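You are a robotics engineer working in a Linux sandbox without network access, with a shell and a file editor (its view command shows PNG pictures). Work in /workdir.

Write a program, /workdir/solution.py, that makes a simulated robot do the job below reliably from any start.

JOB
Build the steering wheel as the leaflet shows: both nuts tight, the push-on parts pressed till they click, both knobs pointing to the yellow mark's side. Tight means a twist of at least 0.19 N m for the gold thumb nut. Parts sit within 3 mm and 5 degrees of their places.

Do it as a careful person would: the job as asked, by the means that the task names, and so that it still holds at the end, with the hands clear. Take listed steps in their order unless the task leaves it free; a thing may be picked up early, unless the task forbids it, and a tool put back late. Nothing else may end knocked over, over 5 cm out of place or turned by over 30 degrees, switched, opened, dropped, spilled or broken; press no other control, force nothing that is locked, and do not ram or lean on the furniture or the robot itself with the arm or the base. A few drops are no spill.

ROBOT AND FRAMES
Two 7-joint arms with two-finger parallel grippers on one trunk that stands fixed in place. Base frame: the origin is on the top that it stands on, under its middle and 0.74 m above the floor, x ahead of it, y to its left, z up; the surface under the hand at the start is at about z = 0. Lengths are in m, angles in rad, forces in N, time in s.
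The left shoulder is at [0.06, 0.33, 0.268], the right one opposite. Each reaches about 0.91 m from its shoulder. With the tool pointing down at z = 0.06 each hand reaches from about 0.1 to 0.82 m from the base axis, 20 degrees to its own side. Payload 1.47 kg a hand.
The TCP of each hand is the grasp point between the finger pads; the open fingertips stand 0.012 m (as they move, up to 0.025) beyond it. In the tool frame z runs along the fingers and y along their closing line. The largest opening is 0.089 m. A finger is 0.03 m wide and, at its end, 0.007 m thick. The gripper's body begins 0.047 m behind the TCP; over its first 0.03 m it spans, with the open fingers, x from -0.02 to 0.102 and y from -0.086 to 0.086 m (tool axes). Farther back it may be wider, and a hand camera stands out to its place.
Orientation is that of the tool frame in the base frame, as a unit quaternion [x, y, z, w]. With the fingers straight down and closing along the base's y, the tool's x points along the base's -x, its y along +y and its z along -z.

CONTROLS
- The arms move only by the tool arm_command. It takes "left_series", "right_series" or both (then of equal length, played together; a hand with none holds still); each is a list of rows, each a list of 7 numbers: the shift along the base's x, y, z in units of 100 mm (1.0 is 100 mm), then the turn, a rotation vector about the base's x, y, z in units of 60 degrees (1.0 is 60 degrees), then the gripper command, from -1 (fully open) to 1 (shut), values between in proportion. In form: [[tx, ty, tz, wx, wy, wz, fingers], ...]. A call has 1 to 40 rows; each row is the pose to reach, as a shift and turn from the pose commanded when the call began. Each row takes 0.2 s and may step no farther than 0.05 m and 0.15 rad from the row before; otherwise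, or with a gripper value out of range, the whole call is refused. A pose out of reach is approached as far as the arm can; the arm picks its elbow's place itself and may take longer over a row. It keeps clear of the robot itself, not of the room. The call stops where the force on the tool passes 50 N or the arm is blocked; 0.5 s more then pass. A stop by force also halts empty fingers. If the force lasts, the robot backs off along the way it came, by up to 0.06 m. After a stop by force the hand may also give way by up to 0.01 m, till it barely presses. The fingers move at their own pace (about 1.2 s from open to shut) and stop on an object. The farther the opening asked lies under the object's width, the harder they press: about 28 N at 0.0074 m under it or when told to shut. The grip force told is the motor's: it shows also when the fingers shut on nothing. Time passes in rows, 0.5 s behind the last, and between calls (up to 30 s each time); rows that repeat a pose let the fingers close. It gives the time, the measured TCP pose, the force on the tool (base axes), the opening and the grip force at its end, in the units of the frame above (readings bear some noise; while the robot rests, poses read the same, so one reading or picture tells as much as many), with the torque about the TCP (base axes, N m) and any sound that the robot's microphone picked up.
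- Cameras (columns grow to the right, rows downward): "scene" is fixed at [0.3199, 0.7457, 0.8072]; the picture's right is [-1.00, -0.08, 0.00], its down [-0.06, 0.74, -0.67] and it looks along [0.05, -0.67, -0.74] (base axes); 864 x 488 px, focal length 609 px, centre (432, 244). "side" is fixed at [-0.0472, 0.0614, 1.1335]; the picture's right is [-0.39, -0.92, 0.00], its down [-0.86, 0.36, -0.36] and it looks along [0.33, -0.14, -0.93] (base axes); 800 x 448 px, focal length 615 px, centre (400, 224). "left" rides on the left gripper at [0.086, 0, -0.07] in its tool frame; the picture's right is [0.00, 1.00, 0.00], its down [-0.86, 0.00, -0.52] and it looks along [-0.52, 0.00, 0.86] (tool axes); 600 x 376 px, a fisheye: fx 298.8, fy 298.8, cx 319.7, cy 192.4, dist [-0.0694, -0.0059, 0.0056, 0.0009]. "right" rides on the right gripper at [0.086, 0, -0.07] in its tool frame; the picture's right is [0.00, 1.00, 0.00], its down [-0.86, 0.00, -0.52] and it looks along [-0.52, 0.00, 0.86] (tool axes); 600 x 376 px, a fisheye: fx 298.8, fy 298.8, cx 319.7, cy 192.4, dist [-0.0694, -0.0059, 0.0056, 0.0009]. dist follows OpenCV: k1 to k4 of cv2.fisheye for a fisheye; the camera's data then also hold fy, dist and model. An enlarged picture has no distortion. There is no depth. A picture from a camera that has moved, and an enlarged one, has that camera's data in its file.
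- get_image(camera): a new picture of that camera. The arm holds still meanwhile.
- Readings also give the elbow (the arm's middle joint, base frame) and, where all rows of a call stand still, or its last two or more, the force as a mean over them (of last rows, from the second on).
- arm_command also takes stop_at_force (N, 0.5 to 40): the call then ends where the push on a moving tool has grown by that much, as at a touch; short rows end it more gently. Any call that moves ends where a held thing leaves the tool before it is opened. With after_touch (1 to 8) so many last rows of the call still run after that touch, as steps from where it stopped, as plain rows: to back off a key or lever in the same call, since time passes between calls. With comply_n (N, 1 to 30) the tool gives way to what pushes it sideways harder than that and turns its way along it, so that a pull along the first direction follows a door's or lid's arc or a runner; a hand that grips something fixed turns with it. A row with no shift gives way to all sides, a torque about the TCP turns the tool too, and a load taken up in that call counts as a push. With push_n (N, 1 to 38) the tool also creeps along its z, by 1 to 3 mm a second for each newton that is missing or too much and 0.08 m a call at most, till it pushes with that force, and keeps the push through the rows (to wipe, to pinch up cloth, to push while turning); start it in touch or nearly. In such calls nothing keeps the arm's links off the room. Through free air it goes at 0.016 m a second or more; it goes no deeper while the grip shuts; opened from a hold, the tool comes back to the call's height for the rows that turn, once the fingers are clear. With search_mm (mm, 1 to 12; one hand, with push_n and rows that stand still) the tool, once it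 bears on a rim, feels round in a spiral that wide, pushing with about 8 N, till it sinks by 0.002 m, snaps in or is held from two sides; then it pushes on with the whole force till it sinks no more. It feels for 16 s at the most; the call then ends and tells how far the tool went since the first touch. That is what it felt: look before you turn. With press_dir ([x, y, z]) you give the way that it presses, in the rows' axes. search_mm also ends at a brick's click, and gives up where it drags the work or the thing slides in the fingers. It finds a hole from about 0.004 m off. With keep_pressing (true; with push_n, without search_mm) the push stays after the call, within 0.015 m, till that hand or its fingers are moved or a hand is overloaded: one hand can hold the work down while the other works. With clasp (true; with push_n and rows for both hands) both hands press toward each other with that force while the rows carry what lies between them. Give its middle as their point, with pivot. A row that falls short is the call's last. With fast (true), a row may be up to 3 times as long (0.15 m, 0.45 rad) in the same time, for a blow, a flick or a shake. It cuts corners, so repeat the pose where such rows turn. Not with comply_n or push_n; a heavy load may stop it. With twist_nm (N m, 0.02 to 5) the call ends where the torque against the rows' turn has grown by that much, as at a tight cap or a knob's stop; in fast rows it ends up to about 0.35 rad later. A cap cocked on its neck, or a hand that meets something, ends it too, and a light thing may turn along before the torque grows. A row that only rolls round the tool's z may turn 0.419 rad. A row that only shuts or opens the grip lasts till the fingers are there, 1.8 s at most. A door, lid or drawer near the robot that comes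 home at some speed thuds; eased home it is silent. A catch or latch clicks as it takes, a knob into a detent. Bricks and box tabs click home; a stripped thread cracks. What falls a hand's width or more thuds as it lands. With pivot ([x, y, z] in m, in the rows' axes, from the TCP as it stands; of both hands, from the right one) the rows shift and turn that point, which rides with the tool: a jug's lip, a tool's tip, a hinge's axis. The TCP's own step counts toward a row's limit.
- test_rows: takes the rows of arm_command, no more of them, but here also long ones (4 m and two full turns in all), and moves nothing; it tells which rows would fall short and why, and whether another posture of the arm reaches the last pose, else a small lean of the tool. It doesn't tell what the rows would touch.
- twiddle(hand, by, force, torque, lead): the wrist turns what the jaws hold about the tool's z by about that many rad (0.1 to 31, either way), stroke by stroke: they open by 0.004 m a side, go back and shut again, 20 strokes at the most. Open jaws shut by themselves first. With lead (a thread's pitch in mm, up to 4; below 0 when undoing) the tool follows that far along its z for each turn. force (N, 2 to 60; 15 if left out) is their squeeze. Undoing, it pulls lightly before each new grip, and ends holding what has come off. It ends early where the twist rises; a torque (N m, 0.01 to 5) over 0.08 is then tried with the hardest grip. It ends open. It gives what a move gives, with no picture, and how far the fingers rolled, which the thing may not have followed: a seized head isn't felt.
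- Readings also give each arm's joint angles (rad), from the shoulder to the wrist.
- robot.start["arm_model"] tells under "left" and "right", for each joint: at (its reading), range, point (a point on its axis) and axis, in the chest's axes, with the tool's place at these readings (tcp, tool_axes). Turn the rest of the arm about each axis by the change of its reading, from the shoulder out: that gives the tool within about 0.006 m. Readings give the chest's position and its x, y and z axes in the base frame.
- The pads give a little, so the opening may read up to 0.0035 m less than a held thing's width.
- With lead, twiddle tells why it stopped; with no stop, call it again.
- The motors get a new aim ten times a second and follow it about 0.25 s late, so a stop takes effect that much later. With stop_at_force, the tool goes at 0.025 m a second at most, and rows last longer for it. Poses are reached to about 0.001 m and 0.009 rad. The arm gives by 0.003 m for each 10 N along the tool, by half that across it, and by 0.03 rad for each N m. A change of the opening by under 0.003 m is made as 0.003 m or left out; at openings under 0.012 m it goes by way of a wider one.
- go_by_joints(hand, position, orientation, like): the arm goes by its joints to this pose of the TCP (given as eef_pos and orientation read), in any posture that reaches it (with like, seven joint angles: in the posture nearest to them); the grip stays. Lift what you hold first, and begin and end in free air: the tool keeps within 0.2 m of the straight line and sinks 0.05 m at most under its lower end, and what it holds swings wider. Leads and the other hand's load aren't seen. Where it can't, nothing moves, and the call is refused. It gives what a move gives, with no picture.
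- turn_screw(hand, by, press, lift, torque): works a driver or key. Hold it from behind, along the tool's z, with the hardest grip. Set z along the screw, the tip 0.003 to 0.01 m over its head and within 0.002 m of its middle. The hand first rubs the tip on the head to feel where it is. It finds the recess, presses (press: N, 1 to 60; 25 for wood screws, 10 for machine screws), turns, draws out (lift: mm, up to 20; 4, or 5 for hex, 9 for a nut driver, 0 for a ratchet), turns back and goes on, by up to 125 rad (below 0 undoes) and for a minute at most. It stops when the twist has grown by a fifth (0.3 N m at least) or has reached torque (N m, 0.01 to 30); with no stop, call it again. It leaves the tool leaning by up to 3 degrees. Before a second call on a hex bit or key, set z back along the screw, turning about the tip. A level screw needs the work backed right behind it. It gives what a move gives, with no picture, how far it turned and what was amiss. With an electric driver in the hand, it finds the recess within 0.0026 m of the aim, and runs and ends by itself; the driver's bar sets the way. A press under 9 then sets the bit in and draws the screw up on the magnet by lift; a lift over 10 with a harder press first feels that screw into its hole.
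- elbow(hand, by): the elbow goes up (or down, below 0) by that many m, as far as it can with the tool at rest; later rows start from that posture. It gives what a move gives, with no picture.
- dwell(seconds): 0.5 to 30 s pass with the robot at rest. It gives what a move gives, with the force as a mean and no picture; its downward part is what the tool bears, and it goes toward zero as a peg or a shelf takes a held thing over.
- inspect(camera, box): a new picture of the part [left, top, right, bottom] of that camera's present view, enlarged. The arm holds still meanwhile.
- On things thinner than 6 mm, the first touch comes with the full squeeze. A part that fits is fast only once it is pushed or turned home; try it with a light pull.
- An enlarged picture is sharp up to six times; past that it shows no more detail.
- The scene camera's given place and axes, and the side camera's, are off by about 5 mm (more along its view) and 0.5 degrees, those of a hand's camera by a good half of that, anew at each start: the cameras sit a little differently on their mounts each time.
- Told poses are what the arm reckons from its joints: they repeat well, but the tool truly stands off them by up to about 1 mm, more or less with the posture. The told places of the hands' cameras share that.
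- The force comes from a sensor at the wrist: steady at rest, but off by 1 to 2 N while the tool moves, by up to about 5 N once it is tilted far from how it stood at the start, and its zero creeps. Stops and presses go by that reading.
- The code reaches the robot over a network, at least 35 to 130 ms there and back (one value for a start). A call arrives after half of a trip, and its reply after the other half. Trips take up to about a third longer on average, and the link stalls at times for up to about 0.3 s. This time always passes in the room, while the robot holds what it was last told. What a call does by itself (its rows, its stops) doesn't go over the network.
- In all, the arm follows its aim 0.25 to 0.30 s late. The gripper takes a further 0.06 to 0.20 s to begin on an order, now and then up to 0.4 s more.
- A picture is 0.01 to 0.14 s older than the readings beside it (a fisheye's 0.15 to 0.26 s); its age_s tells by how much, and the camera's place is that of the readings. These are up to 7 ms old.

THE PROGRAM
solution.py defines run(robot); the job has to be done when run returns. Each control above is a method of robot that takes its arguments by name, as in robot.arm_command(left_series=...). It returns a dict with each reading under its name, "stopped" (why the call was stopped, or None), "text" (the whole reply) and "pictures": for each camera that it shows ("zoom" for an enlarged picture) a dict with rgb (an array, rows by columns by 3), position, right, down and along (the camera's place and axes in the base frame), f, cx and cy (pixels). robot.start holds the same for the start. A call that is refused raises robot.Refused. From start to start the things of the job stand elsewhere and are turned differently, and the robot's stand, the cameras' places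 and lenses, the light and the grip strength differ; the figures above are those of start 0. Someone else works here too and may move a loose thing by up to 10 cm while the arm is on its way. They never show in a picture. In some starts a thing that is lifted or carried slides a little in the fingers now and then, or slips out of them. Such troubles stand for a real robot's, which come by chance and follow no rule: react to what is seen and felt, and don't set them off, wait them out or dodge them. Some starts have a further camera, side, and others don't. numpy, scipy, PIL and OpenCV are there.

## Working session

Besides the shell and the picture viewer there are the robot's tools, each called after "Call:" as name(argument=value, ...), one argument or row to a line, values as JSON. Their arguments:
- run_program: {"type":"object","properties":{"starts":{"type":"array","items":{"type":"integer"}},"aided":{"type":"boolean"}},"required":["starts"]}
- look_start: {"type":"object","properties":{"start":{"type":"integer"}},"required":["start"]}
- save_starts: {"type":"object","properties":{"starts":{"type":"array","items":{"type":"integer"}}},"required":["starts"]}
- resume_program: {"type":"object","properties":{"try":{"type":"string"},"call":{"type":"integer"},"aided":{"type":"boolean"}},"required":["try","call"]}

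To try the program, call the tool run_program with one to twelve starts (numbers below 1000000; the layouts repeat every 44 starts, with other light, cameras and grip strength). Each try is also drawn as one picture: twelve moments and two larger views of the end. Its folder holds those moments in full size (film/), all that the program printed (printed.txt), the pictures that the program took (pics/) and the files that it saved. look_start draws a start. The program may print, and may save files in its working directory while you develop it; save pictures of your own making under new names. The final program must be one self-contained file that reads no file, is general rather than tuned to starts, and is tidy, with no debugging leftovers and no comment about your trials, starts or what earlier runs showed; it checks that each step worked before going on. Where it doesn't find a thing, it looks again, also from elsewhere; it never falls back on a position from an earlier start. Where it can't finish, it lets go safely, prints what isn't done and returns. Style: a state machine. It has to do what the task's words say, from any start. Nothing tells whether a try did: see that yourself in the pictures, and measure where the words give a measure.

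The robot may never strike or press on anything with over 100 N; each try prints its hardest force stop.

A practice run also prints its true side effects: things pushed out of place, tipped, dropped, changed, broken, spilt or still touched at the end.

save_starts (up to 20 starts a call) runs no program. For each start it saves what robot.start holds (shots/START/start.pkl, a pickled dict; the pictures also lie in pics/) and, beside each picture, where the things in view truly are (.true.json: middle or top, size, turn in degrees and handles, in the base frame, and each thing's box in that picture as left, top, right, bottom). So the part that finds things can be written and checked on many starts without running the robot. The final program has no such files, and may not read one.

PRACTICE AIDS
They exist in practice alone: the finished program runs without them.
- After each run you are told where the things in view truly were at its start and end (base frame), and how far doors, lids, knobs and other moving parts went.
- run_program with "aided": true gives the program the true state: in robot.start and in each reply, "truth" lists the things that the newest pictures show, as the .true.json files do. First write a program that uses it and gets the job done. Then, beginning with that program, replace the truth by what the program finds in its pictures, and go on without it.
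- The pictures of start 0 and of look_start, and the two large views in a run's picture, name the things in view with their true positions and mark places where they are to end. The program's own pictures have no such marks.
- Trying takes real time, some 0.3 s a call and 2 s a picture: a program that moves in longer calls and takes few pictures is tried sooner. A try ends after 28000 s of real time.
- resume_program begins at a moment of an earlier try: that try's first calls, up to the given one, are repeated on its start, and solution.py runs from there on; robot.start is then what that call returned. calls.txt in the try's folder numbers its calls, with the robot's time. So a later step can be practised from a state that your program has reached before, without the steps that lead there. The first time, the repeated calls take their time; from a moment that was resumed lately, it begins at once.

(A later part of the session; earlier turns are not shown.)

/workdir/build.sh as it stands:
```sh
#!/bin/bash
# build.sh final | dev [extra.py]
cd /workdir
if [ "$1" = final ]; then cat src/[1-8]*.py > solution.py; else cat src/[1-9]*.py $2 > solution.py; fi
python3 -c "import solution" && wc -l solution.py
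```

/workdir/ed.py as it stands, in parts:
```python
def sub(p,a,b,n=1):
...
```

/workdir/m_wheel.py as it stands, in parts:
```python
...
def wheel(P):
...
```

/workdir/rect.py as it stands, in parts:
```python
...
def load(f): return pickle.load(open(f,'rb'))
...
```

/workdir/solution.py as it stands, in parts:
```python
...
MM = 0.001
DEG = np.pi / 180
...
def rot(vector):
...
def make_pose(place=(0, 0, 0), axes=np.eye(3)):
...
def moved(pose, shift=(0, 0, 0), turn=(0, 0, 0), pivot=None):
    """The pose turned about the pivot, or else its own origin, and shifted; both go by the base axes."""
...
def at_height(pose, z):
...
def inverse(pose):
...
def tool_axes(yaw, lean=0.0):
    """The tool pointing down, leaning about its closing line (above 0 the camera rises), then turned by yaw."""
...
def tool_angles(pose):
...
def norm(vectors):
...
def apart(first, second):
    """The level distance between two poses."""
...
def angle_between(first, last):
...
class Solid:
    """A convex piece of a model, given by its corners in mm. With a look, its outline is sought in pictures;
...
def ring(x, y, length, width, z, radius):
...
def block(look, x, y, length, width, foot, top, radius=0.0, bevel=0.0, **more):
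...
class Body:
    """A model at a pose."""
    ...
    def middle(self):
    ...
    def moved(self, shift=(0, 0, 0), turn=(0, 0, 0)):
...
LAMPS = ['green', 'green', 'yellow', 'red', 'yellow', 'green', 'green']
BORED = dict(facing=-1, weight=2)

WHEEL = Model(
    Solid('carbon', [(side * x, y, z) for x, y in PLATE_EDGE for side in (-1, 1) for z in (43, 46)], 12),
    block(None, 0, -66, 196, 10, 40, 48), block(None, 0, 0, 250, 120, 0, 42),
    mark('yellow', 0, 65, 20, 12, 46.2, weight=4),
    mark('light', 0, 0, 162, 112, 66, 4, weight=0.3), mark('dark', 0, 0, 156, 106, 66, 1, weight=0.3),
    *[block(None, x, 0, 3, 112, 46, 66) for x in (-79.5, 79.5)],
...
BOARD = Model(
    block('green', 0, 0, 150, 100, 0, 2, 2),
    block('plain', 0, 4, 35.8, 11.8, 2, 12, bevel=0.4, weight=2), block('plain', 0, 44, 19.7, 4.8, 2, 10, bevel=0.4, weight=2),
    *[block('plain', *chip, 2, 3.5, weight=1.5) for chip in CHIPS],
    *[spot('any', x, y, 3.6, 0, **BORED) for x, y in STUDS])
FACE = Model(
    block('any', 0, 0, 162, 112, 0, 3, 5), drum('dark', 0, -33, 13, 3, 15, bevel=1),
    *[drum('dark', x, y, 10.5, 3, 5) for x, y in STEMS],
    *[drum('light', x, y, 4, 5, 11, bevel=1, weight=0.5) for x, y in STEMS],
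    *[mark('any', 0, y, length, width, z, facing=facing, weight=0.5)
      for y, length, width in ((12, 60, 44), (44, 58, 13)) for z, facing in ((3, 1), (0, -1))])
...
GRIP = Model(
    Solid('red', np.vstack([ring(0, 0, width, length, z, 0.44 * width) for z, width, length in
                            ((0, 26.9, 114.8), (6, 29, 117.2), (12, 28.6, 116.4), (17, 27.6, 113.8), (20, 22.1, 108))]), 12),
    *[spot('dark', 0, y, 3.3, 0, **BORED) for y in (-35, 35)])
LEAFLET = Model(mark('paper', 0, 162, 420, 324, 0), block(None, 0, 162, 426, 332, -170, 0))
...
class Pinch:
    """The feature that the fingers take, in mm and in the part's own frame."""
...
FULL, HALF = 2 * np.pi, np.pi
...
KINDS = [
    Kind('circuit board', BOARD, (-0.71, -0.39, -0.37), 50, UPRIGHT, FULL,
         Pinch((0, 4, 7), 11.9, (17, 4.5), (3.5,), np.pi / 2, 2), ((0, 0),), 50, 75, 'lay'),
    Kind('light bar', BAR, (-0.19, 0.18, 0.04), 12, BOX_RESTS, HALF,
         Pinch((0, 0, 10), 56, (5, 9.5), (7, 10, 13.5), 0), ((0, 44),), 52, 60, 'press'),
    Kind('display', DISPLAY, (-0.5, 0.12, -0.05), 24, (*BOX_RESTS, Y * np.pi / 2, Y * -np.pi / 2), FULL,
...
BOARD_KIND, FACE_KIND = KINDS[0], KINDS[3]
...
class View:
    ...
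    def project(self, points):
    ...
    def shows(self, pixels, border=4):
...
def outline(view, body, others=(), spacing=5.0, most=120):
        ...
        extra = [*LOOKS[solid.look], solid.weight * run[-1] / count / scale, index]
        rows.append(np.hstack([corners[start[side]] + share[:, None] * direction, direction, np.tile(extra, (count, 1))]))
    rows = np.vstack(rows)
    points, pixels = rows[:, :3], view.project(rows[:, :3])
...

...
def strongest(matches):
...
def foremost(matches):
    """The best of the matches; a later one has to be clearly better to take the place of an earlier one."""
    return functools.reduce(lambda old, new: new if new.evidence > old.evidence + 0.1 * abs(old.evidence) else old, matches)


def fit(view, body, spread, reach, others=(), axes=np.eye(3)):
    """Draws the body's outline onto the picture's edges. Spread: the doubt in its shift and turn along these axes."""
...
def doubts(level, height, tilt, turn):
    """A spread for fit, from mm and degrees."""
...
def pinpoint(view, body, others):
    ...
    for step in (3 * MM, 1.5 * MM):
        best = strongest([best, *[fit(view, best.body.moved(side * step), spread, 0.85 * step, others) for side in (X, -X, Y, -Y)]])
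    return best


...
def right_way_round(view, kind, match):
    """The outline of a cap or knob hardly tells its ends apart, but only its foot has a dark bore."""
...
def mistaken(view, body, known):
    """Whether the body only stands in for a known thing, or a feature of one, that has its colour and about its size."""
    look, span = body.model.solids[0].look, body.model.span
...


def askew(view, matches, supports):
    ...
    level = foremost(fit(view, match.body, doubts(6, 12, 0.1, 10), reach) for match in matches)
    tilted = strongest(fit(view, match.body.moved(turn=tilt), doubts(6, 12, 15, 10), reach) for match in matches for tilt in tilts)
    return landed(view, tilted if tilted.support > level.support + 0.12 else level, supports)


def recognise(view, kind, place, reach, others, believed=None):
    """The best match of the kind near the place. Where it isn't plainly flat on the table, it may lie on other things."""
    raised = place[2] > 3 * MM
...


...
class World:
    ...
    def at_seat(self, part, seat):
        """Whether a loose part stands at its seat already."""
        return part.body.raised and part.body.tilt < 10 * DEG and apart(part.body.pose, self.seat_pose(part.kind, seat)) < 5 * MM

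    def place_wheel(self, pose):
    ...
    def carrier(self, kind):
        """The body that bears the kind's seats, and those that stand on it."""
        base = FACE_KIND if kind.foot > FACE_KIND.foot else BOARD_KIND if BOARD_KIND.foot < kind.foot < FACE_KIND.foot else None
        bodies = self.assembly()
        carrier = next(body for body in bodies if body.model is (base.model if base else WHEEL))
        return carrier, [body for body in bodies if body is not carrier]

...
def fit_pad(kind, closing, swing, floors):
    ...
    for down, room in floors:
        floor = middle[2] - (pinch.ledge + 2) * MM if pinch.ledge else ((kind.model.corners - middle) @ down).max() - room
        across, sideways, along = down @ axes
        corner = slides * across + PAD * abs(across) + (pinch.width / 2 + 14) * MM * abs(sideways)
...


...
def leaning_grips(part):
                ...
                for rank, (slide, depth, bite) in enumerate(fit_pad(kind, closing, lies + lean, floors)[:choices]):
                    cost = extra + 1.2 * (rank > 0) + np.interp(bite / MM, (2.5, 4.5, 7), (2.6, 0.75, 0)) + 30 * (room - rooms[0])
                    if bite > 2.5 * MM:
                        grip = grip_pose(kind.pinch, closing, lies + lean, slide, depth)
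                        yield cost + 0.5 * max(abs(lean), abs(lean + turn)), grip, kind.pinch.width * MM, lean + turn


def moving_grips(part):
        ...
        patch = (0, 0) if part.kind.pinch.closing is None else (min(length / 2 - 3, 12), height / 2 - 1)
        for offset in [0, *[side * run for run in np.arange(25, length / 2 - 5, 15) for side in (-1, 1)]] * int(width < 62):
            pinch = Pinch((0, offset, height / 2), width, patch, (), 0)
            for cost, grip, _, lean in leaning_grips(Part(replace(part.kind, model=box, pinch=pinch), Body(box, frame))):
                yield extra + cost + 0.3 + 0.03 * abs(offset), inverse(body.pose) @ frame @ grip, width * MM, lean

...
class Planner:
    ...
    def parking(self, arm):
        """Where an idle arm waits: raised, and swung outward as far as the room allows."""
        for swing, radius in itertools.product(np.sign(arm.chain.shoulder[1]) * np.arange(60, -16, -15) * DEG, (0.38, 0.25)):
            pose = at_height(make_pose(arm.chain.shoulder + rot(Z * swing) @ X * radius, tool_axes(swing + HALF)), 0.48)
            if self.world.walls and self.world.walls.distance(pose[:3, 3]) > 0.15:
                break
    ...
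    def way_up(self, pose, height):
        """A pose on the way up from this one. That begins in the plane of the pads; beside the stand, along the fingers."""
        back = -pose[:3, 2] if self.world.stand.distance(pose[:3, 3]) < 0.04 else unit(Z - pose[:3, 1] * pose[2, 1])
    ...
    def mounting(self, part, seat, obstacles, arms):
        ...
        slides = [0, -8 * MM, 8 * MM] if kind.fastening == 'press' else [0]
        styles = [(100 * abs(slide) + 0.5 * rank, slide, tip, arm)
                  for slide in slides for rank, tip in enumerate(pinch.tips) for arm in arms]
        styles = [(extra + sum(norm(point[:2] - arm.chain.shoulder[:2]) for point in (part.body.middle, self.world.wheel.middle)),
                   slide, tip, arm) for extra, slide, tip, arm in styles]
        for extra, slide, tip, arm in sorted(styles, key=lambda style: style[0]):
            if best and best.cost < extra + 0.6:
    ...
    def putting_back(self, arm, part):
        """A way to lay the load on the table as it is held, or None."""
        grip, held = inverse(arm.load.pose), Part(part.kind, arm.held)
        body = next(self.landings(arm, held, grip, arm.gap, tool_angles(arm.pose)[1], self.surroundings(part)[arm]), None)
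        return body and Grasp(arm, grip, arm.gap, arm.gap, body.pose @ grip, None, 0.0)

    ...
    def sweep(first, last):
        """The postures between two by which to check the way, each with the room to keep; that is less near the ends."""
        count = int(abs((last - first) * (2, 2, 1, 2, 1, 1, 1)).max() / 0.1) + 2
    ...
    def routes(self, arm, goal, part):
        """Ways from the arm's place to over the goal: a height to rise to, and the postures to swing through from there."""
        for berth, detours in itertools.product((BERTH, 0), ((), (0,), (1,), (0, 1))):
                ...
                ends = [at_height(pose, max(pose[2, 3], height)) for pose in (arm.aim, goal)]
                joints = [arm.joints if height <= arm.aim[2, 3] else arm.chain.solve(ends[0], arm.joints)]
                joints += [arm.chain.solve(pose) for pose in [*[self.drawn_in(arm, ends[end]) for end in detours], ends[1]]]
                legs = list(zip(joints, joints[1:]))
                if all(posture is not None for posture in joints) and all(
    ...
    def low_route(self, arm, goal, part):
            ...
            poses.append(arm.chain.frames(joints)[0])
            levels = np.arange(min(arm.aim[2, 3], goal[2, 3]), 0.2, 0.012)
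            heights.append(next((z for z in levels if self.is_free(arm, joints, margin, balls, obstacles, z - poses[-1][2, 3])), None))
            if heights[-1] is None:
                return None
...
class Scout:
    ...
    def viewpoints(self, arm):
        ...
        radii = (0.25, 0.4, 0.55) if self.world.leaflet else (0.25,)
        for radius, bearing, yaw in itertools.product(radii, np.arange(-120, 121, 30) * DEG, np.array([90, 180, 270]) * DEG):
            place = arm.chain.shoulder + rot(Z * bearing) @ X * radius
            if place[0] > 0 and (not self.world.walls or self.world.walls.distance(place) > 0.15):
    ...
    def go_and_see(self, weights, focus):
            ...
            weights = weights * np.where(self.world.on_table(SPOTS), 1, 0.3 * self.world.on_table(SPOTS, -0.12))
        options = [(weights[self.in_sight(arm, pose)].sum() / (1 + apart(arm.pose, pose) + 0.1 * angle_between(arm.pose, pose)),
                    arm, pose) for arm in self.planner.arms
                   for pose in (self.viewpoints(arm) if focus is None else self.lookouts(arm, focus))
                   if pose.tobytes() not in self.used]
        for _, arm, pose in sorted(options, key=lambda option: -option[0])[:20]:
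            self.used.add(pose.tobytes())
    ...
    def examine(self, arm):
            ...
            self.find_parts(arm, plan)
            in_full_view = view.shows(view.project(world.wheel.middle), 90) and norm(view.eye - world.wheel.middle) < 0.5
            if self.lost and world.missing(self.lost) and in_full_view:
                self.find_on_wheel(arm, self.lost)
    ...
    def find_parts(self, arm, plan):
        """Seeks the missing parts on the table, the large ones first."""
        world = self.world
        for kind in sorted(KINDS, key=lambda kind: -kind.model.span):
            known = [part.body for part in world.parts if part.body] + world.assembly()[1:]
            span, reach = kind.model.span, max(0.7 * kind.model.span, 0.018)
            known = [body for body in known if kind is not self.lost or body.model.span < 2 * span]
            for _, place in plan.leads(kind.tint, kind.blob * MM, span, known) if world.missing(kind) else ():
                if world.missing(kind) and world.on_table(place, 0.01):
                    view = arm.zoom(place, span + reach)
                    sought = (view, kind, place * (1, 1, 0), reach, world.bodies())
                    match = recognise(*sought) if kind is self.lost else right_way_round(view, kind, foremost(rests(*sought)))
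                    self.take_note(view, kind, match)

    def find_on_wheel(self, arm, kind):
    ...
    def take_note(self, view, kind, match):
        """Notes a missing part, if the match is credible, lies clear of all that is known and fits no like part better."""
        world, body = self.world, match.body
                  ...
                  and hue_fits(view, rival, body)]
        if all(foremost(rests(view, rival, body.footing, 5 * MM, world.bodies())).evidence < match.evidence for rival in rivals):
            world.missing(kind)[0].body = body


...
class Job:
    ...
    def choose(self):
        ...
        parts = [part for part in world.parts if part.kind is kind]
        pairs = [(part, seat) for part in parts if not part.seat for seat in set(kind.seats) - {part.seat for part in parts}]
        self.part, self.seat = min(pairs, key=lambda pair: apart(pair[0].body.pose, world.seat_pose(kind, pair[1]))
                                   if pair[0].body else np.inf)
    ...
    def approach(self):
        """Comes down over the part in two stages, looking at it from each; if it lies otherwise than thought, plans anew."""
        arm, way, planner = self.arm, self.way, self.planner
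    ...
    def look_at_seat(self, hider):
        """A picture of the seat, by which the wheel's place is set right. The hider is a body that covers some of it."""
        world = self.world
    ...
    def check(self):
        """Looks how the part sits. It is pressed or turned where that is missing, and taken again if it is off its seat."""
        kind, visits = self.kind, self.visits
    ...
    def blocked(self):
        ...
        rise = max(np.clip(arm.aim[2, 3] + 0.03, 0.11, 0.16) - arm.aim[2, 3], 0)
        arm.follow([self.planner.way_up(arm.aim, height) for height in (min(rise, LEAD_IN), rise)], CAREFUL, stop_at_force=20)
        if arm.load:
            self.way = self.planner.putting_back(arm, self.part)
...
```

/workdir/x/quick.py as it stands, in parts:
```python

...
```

```bash
cd /workdir && cat ed.py && python3 - <<'EOF'
from ed import *
sub('20', """    block('plain', 0, 4, 35.8, 11.8, 2, 12, bevel=0.4, weight=2), block('plain', 0, 44, 19.7, 4.8, 2, 10, bevel=0.4, weight=2),
""", """    block('plain', 0, 4, 35.8, 11.8, 2, 12, bevel=0.4, weight=2),
    block('plain', 0, 44, 19.7, 4.8, 2, 10, bevel=0.4, weight=2),
""") if False else None
import glob
def anysub(old, new):
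    hits = [f for f in glob.glob('src/[1-8]*.py') if old in open(f).read()]
    assert len(hits) == 1, (old, hits)
    s = open(hits[0]).read(); assert s.count(old) == 1, old
    open(hits[0], 'w').write(s.replace(old, new))
anysub("""    block('plain', 0, 4, 35.8, 11.8, 2, 12, bevel=0.4, weight=2), block('plain', 0, 44, 19.7, 4.8, 2, 10, bevel=0.4, weight=2),
""", """    block('plain', 0, 4, 35.8, 11.8, 2, 12, bevel=0.4, weight=2),
    block('plain', 0, 44, 19.7, 4.8, 2, 10, bevel=0.4, weight=2),
""")
anysub("""    Solid('red', np.vstack([ring(0, 0, width, length, z, 0.44 * width) for z, width, length in
                            ((0, 26.9, 114.8), (6, 29, 117.2), (12, 28.6, 116.4), (17, 27.6, 113.8), (20, 22.1, 108))]), 12),
""", """    Solid('red', np.vstack([ring(0, 0, width, length, z, 0.44 * width) for z, width, length in GRIP_LAYERS]), 12),
""")
anysub("""BORED = dict(""", """GRIP_LAYERS = [(0, 26.9, 114.8), (6, 29, 117.2), (12, 28.6, 116.4), (17, 27.6, 113.8), (20, 22.1, 108)]
BORED = dict(""")
anysub("""        rows.append(np.hstack([corners[start[side]] + share[:, None] * direction, direction, np.tile(extra, (count, 1))]))
""", """        points = corners[start[side]] + share[:, None] * direction
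        rows.append(np.hstack([points, direction, np.tile(extra, (count, 1))]))
""")
anysub("""    return functools.reduce(lambda old, new: new if new.evidence > old.evidence + 0.1 * abs(old.evidence) else old, matches)
""", """    best, *others = matches
    for match in others:
        if match.evidence > best.evidence + 0.1 * abs(best.evidence):
            best = match
    return best
""")
anysub("""        best = strongest([best, *[fit(view, best.body.moved(side * step), spread, 0.85 * step, others) for side in (X, -X, Y, -Y)]])
""", """        neighbours = [best.body.moved(side * step) for side in (X, -X, Y, -Y)]
        best = strongest([best, *[fit(view, neighbour, spread, 0.85 * step, others) for neighbour in neighbours]])
""")
anysub('''"""Whether the body only stands in for a known thing, or a feature of one, that has its colour and about its size."""''',
       '''"""Whether the body only stands in for a known thing, or a feature of one, of its colour and about its size."""''')
anysub("""    tilted = strongest(fit(view, match.body.moved(turn=tilt), doubts(6, 12, 15, 10), reach) for match in matches for tilt in tilts)
""", """    tilted = strongest(fit(view, match.body.moved(turn=tilt), doubts(6, 12, 15, 10), reach)
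                       for match in matches for tilt in tilts)
""")
anysub('''"""The best match of the kind near the place. Where it isn't plainly flat on the table, it may lie on other things."""''',
       '''"""The best match of the kind near the place. Unless it is plainly flat on the table, it may lie on something."""''')
anysub("""        return part.body.raised and part.body.tilt < 10 * DEG and apart(part.body.pose, self.seat_pose(part.kind, seat)) < 5 * MM
""", """        body = part.body
        return body.raised and body.tilt < 10 * DEG and apart(body.pose, self.seat_pose(part.kind, seat)) < 5 * MM
""")
anysub("""        base = FACE_KIND if kind.foot > FACE_KIND.foot else BOARD_KIND if BOARD_KIND.foot < kind.foot < FACE_KIND.foot else None
        bodies = self.assembly()
        carrier = next(body for body in bodies if body.model is (base.model if base else WHEEL))
""", """        base = FACE if kind.foot > FACE_KIND.foot else BOARD if BOARD_KIND.foot < kind.foot < FACE_KIND.foot else WHEEL
        bodies = self.assembly()
        carrier = next(body for body in bodies if body.model is base)
""")
anysub("""        floor = middle[2] - (pinch.ledge + 2) * MM if pinch.ledge else ((kind.model.corners - middle) @ down).max() - room
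""", """        lowest = ((kind.model.corners - middle) @ down).max()
        floor = middle[2] - (pinch.ledge + 2) * MM if pinch.ledge else lowest - room
""")
anysub("""                    cost = extra + 1.2 * (rank > 0) + np.interp(bite / MM, (2.5, 4.5, 7), (2.6, 0.75, 0)) + 30 * (room - rooms[0])
                    if bite > 2.5 * MM:
""", """                    if bite > 2.5 * MM:
                        weakness = np.interp(bite / MM, (2.5, 4.5, 7), (2.6, 0.75, 0))
                        cost = extra + 1.2 * (rank > 0) + weakness + 30 * (room - rooms[0])
""")
anysub("""        for offset in [0, *[side * run for run in np.arange(25, length / 2 - 5, 15) for side in (-1, 1)]] * int(width < 62):
            pinch = Pinch((0, offset, height / 2), width, patch, (), 0)
            for cost, grip, _, lean in leaning_grips(Part(replace(part.kind, model=box, pinch=pinch), Body(box, frame))):
""", """        offsets = [0, *[side * run for run in np.arange(25, length / 2 - 5, 15) for side in (-1, 1)]]
        for offset in offsets if width < 62 else ():
            boxed = replace(part.kind, model=box, pinch=Pinch((0, offset, height / 2), width, patch, (), 0))
            for cost, grip, _, lean in leaning_grips(Part(boxed, Body(box, frame))):
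""")
anysub("""        for swing, radius in itertools.product(np.sign(arm.chain.shoulder[1]) * np.arange(60, -16, -15) * DEG, (0.38, 0.25)):
            pose = at_height(make_pose(arm.chain.shoulder + rot(Z * swing) @ X * radius, tool_axes(swing + HALF)), 0.48)
""", """        shoulder = arm.chain.shoulder
        for swing, radius in itertools.product(np.sign(shoulder[1]) * np.arange(60, -16, -15) * DEG, (0.38, 0.25)):
            pose = at_height(make_pose(shoulder + rot(Z * swing) @ X * radius, tool_axes(swing + HALF)), 0.48)
""")
anysub('''"""A pose on the way up from this one. That begins in the plane of the pads; beside the stand, along the fingers."""''',
       '''"""A pose on the way up from this one: first in the plane of the pads, or by the stand along the fingers."""''')
anysub("""        styles = [(100 * abs(slide) + 0.5 * rank, slide, tip, arm)
                  for slide in slides for rank, tip in enumerate(pinch.tips) for arm in arms]
        styles = [(extra + sum(norm(point[:2] - arm.chain.shoulder[:2]) for point in (part.body.middle, self.world.wheel.middle)),
                   slide, tip, arm) for extra, slide, tip, arm in styles]
""", """        ends = np.array([part.body.middle, self.world.wheel.middle])
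        styles = [(100 * abs(slide) + 0.5 * rank + norm((ends - arm.chain.shoulder)[:, :2]).sum(), slide, tip, arm)
                  for slide in slides for rank, tip in enumerate(pinch.tips) for arm in arms]
""")
anysub("""        grip, held = inverse(arm.load.pose), Part(part.kind, arm.held)
        body = next(self.landings(arm, held, grip, arm.gap, tool_angles(arm.pose)[1], self.surroundings(part)[arm]), None)
""", """        grip, held, lean = inverse(arm.load.pose), Part(part.kind, arm.held), tool_angles(arm.pose)[1]
        body = next(self.landings(arm, held, grip, arm.gap, lean, self.surroundings(part)[arm]), None)
""")
anysub('''"""The postures between two by which to check the way, each with the room to keep; that is less near the ends."""''',
       '''"""The postures between two by which to check the way, each with the room to keep: less near the ends."""''')
anysub('''"""Ways from the arm's place to over the goal: a height to rise to, and the postures to swing through from there."""''',
       '''"""Ways from the arm's place to over the goal: a height to rise to, and the postures to swing through."""''')
anysub("""                joints = [arm.joints if height <= arm.aim[2, 3] else arm.chain.solve(ends[0], arm.joints)]
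                joints += [arm.chain.solve(pose) for pose in [*[self.drawn_in(arm, ends[end]) for end in detours], ends[1]]]
""", """                stops = [self.drawn_in(arm, ends[end]) for end in detours] + [ends[1]]
                joints = [arm.joints if height <= arm.aim[2, 3] else arm.chain.solve(ends[0], arm.joints)]
                joints += [arm.chain.solve(pose) for pose in stops]
""")
anysub("""            levels = np.arange(min(arm.aim[2, 3], goal[2, 3]), 0.2, 0.012)
            heights.append(next((z for z in levels if self.is_free(arm, joints, margin, balls, obstacles, z - poses[-1][2, 3])), None))
""", """            free = (z for z in np.arange(min(arm.aim[2, 3], goal[2, 3]), 0.2, 0.012)
                    if self.is_free(arm, joints, margin, balls, obstacles, z - poses[-1][2, 3]))
            heights.append(next(free, None))
""")
anysub("""        for radius, bearing, yaw in itertools.product(radii, np.arange(-120, 121, 30) * DEG, np.array([90, 180, 270]) * DEG):
""", """        bearings, yaws = np.arange(-120, 121, 30) * DEG, np.array([90, 180, 270]) * DEG
        for radius, bearing, yaw in itertools.product(radii, bearings, yaws):
""")
anysub("""        options = [(weights[self.in_sight(arm, pose)].sum() / (1 + apart(arm.pose, pose) + 0.1 * angle_between(arm.pose, pose)),
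                    arm, pose) for arm in self.planner.arms
                   for pose in (self.viewpoints(arm) if focus is None else self.lookouts(arm, focus))
                   if pose.tobytes() not in self.used]
""", """        options = []
        for arm in self.planner.arms:
            for pose in self.viewpoints(arm) if focus is None else self.lookouts(arm, focus):
                if pose.tobytes() not in self.used:
                    effort = 1 + apart(arm.pose, pose) + 0.1 * angle_between(arm.pose, pose)
                    options.append((weights[self.in_sight(arm, pose)].sum() / effort, arm, pose))
""")
anysub("""            in_full_view = view.shows(view.project(world.wheel.middle), 90) and norm(view.eye - world.wheel.middle) < 0.5
""", """            middle = world.wheel.middle
            in_full_view = view.shows(view.project(middle), 90) and norm(view.eye - middle) < 0.5
""")
anysub("""                    match = recognise(*sought) if kind is self.lost else right_way_round(view, kind, foremost(rests(*sought)))
                    self.take_note(view, kind, match)
""", """                    if kind is self.lost:
                        match = recognise(*sought)
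                    else:
                        match = right_way_round(view, kind, foremost(rests(*sought)))
                    self.take_note(view, kind, match)
""")
anysub('''"""Notes a missing part, if the match is credible, lies clear of all that is known and fits no like part better."""''',
       '''"""Notes a missing part, if the match is credible, lies clear of all that is known and has no better rival."""''')
anysub("""        if all(foremost(rests(view, rival, body.footing, 5 * MM, world.bodies())).evidence < match.evidence for rival in rivals):
""", """        if all(foremost(rests(view, rival, body.footing, 5 * MM, world.bodies())).evidence < match.evidence
               for rival in rivals):
""")
anysub("""        world = self.world
        for arm in self.arms:
            arm.calibrate()
        if not self.scout.search(lambda: world.wheel, np.ones(len(SPOTS)), 12, self.arms):
            return State.FINISH
        self.scout.start_over()
        self.scout.search(lambda: world.leaflet and not any(map(world.missing, KINDS)), np.ones(len(SPOTS)), 16, self.arms)
""", """        world, scout = self.world, self.scout
        for arm in self.arms:
            arm.calibrate()
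        if not scout.search(lambda: world.wheel, np.ones(len(SPOTS)), 12, self.arms):
            return State.FINISH
        scout.start_over()
        scout.search(lambda: world.leaflet and not any(map(world.missing, KINDS)), np.ones(len(SPOTS)), 16, self.arms)
""")
anysub("""        pairs = [(part, seat) for part in parts if not part.seat for seat in set(kind.seats) - {part.seat for part in parts}]
""", """        free = set(kind.seats) - {part.seat for part in parts}
        pairs = [(part, seat) for part in parts if not part.seat for seat in free]
""")
anysub('''"""Comes down over the part in two stages, looking at it from each; if it lies otherwise than thought, plans anew."""''',
       '''"""Comes down over the part in two stages and looks from each; if it isn't as thought, plans anew."""''')
anysub('''"""A picture of the seat, by which the wheel's place is set right. The hider is a body that covers some of it."""''',
       '''"""A picture of the seat, by which the wheel's place is set right. The hider covers some of it."""''')
anysub('''"""Looks how the part sits. It is pressed or turned where that is missing, and taken again if it is off its seat."""''',
       '''"""Looks how the part sits. It is pressed or turned if need be, and taken again if it is off its seat."""''')
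anysub("""        arm.follow([self.planner.way_up(arm.aim, height) for height in (min(rise, LEAD_IN), rise)], CAREFUL, stop_at_force=20)
""", """        way_up = [self.planner.way_up(arm.aim, height) for height in (min(rise, LEAD_IN), rise)]
        arm.follow(way_up, CAREFUL, stop_at_force=20)
""")
EOF
./build.sh final; awk 'length > 120 {print NR": "length": "$0}' solution.py; for i in 0 1; do timeout 500 python3 t_plan.py $i | tail -4; done
```

```text
def sub(p,a,b,n=1):
    import glob
    p=glob.glob(f'/workdir/src/{p}*')[0]
    s=open(p).read(); assert a in s,(p,a); assert n!=1 or s.count(a)==1,(p,a,s.count(a)); open(p,'w').write(s.replace(a,b))
def cut(p,a,b,new):
    import glob
    p=glob.glob(f'/workdir/src/{p}*')[0]
    s=open(p).read(); i=s.index(a); j=s.index(b,i) if b else len(s); open(p,'w').write(s[:i]+new+s[j:])
2074 solution.py
   mount green cap [ 0.27 -0.13  0.01] r c1.6 w19 op8 d0.29 lean -0>-0 0.2s 
   mount blue cap [ 0.23 -0.12  0.01] r c1.7 w19 op8 d0.27 lean -0>-0 0.4s 
   mount hand grip [0.57 0.22 0.01] l c1.6 w28 op8 d0.52 lean -0>-0 0.1s 
   mount hand grip [ 0.59 -0.37  0.01] r c1.5 w28 op8 d0.53 lean -0>-0 0.0s
   mount green cap [ 0.15 -0.08  0.01] r c1.7 w19 op8 d0.27 lean 0>-0 0.4s 
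   mount blue cap [ 0.31 -0.33  0.01] r c1.8 w19 op8 d0.25 lean -0>-0 0.5s 
   mount hand grip [0.59 0.35 0.01] l c1.6 w28 op8 d0.53 lean -0>-0 0.0s 
   mount hand grip [ 0.57 -0.38  0.01] r c1.5 w28 op8 d0.51 lean -0>-0 0.0s
```

```bash
cd /workdir && for r in runs/033_*; do echo $r $(grep "^== " $r/log.txt | tail -1) $(stat -c %y $r/log.txt | cut -c12-19); done; ./build.sh dev x/quick.py; df -h /workdir | tail -1; du -sh runs
```

```text
runs/033_start0 == FINISH hand grip (118, 0) t1305 real 4995 10:44:44
runs/033_start1 == FINISH hand grip (-118, 0) t1098 real 4618 10:39:05
runs/033_start10 == FINISH hand grip (118, 0) t1175 real 4629 10:38:45
runs/033_start13 == FINISH hand grip (-118, 0) t1125 real 4674 10:39:24
runs/033_start2 == FINISH hand grip (-118, 0) t1114 real 4403 10:35:32
runs/033_start4 == FINISH hand grip (-118, 0) t1062 real 4397 10:34:52
runs/033_start7 == FINISH hand grip (118, 0) t1222 real 4974 10:45:00
runs/033_start9 == FINISH hand grip (118, 0) t1218 real 4720 10:40:46
2200 solution.py
/dev/vda        252G  6.2G   75G   8% /
4.6G	runs
```

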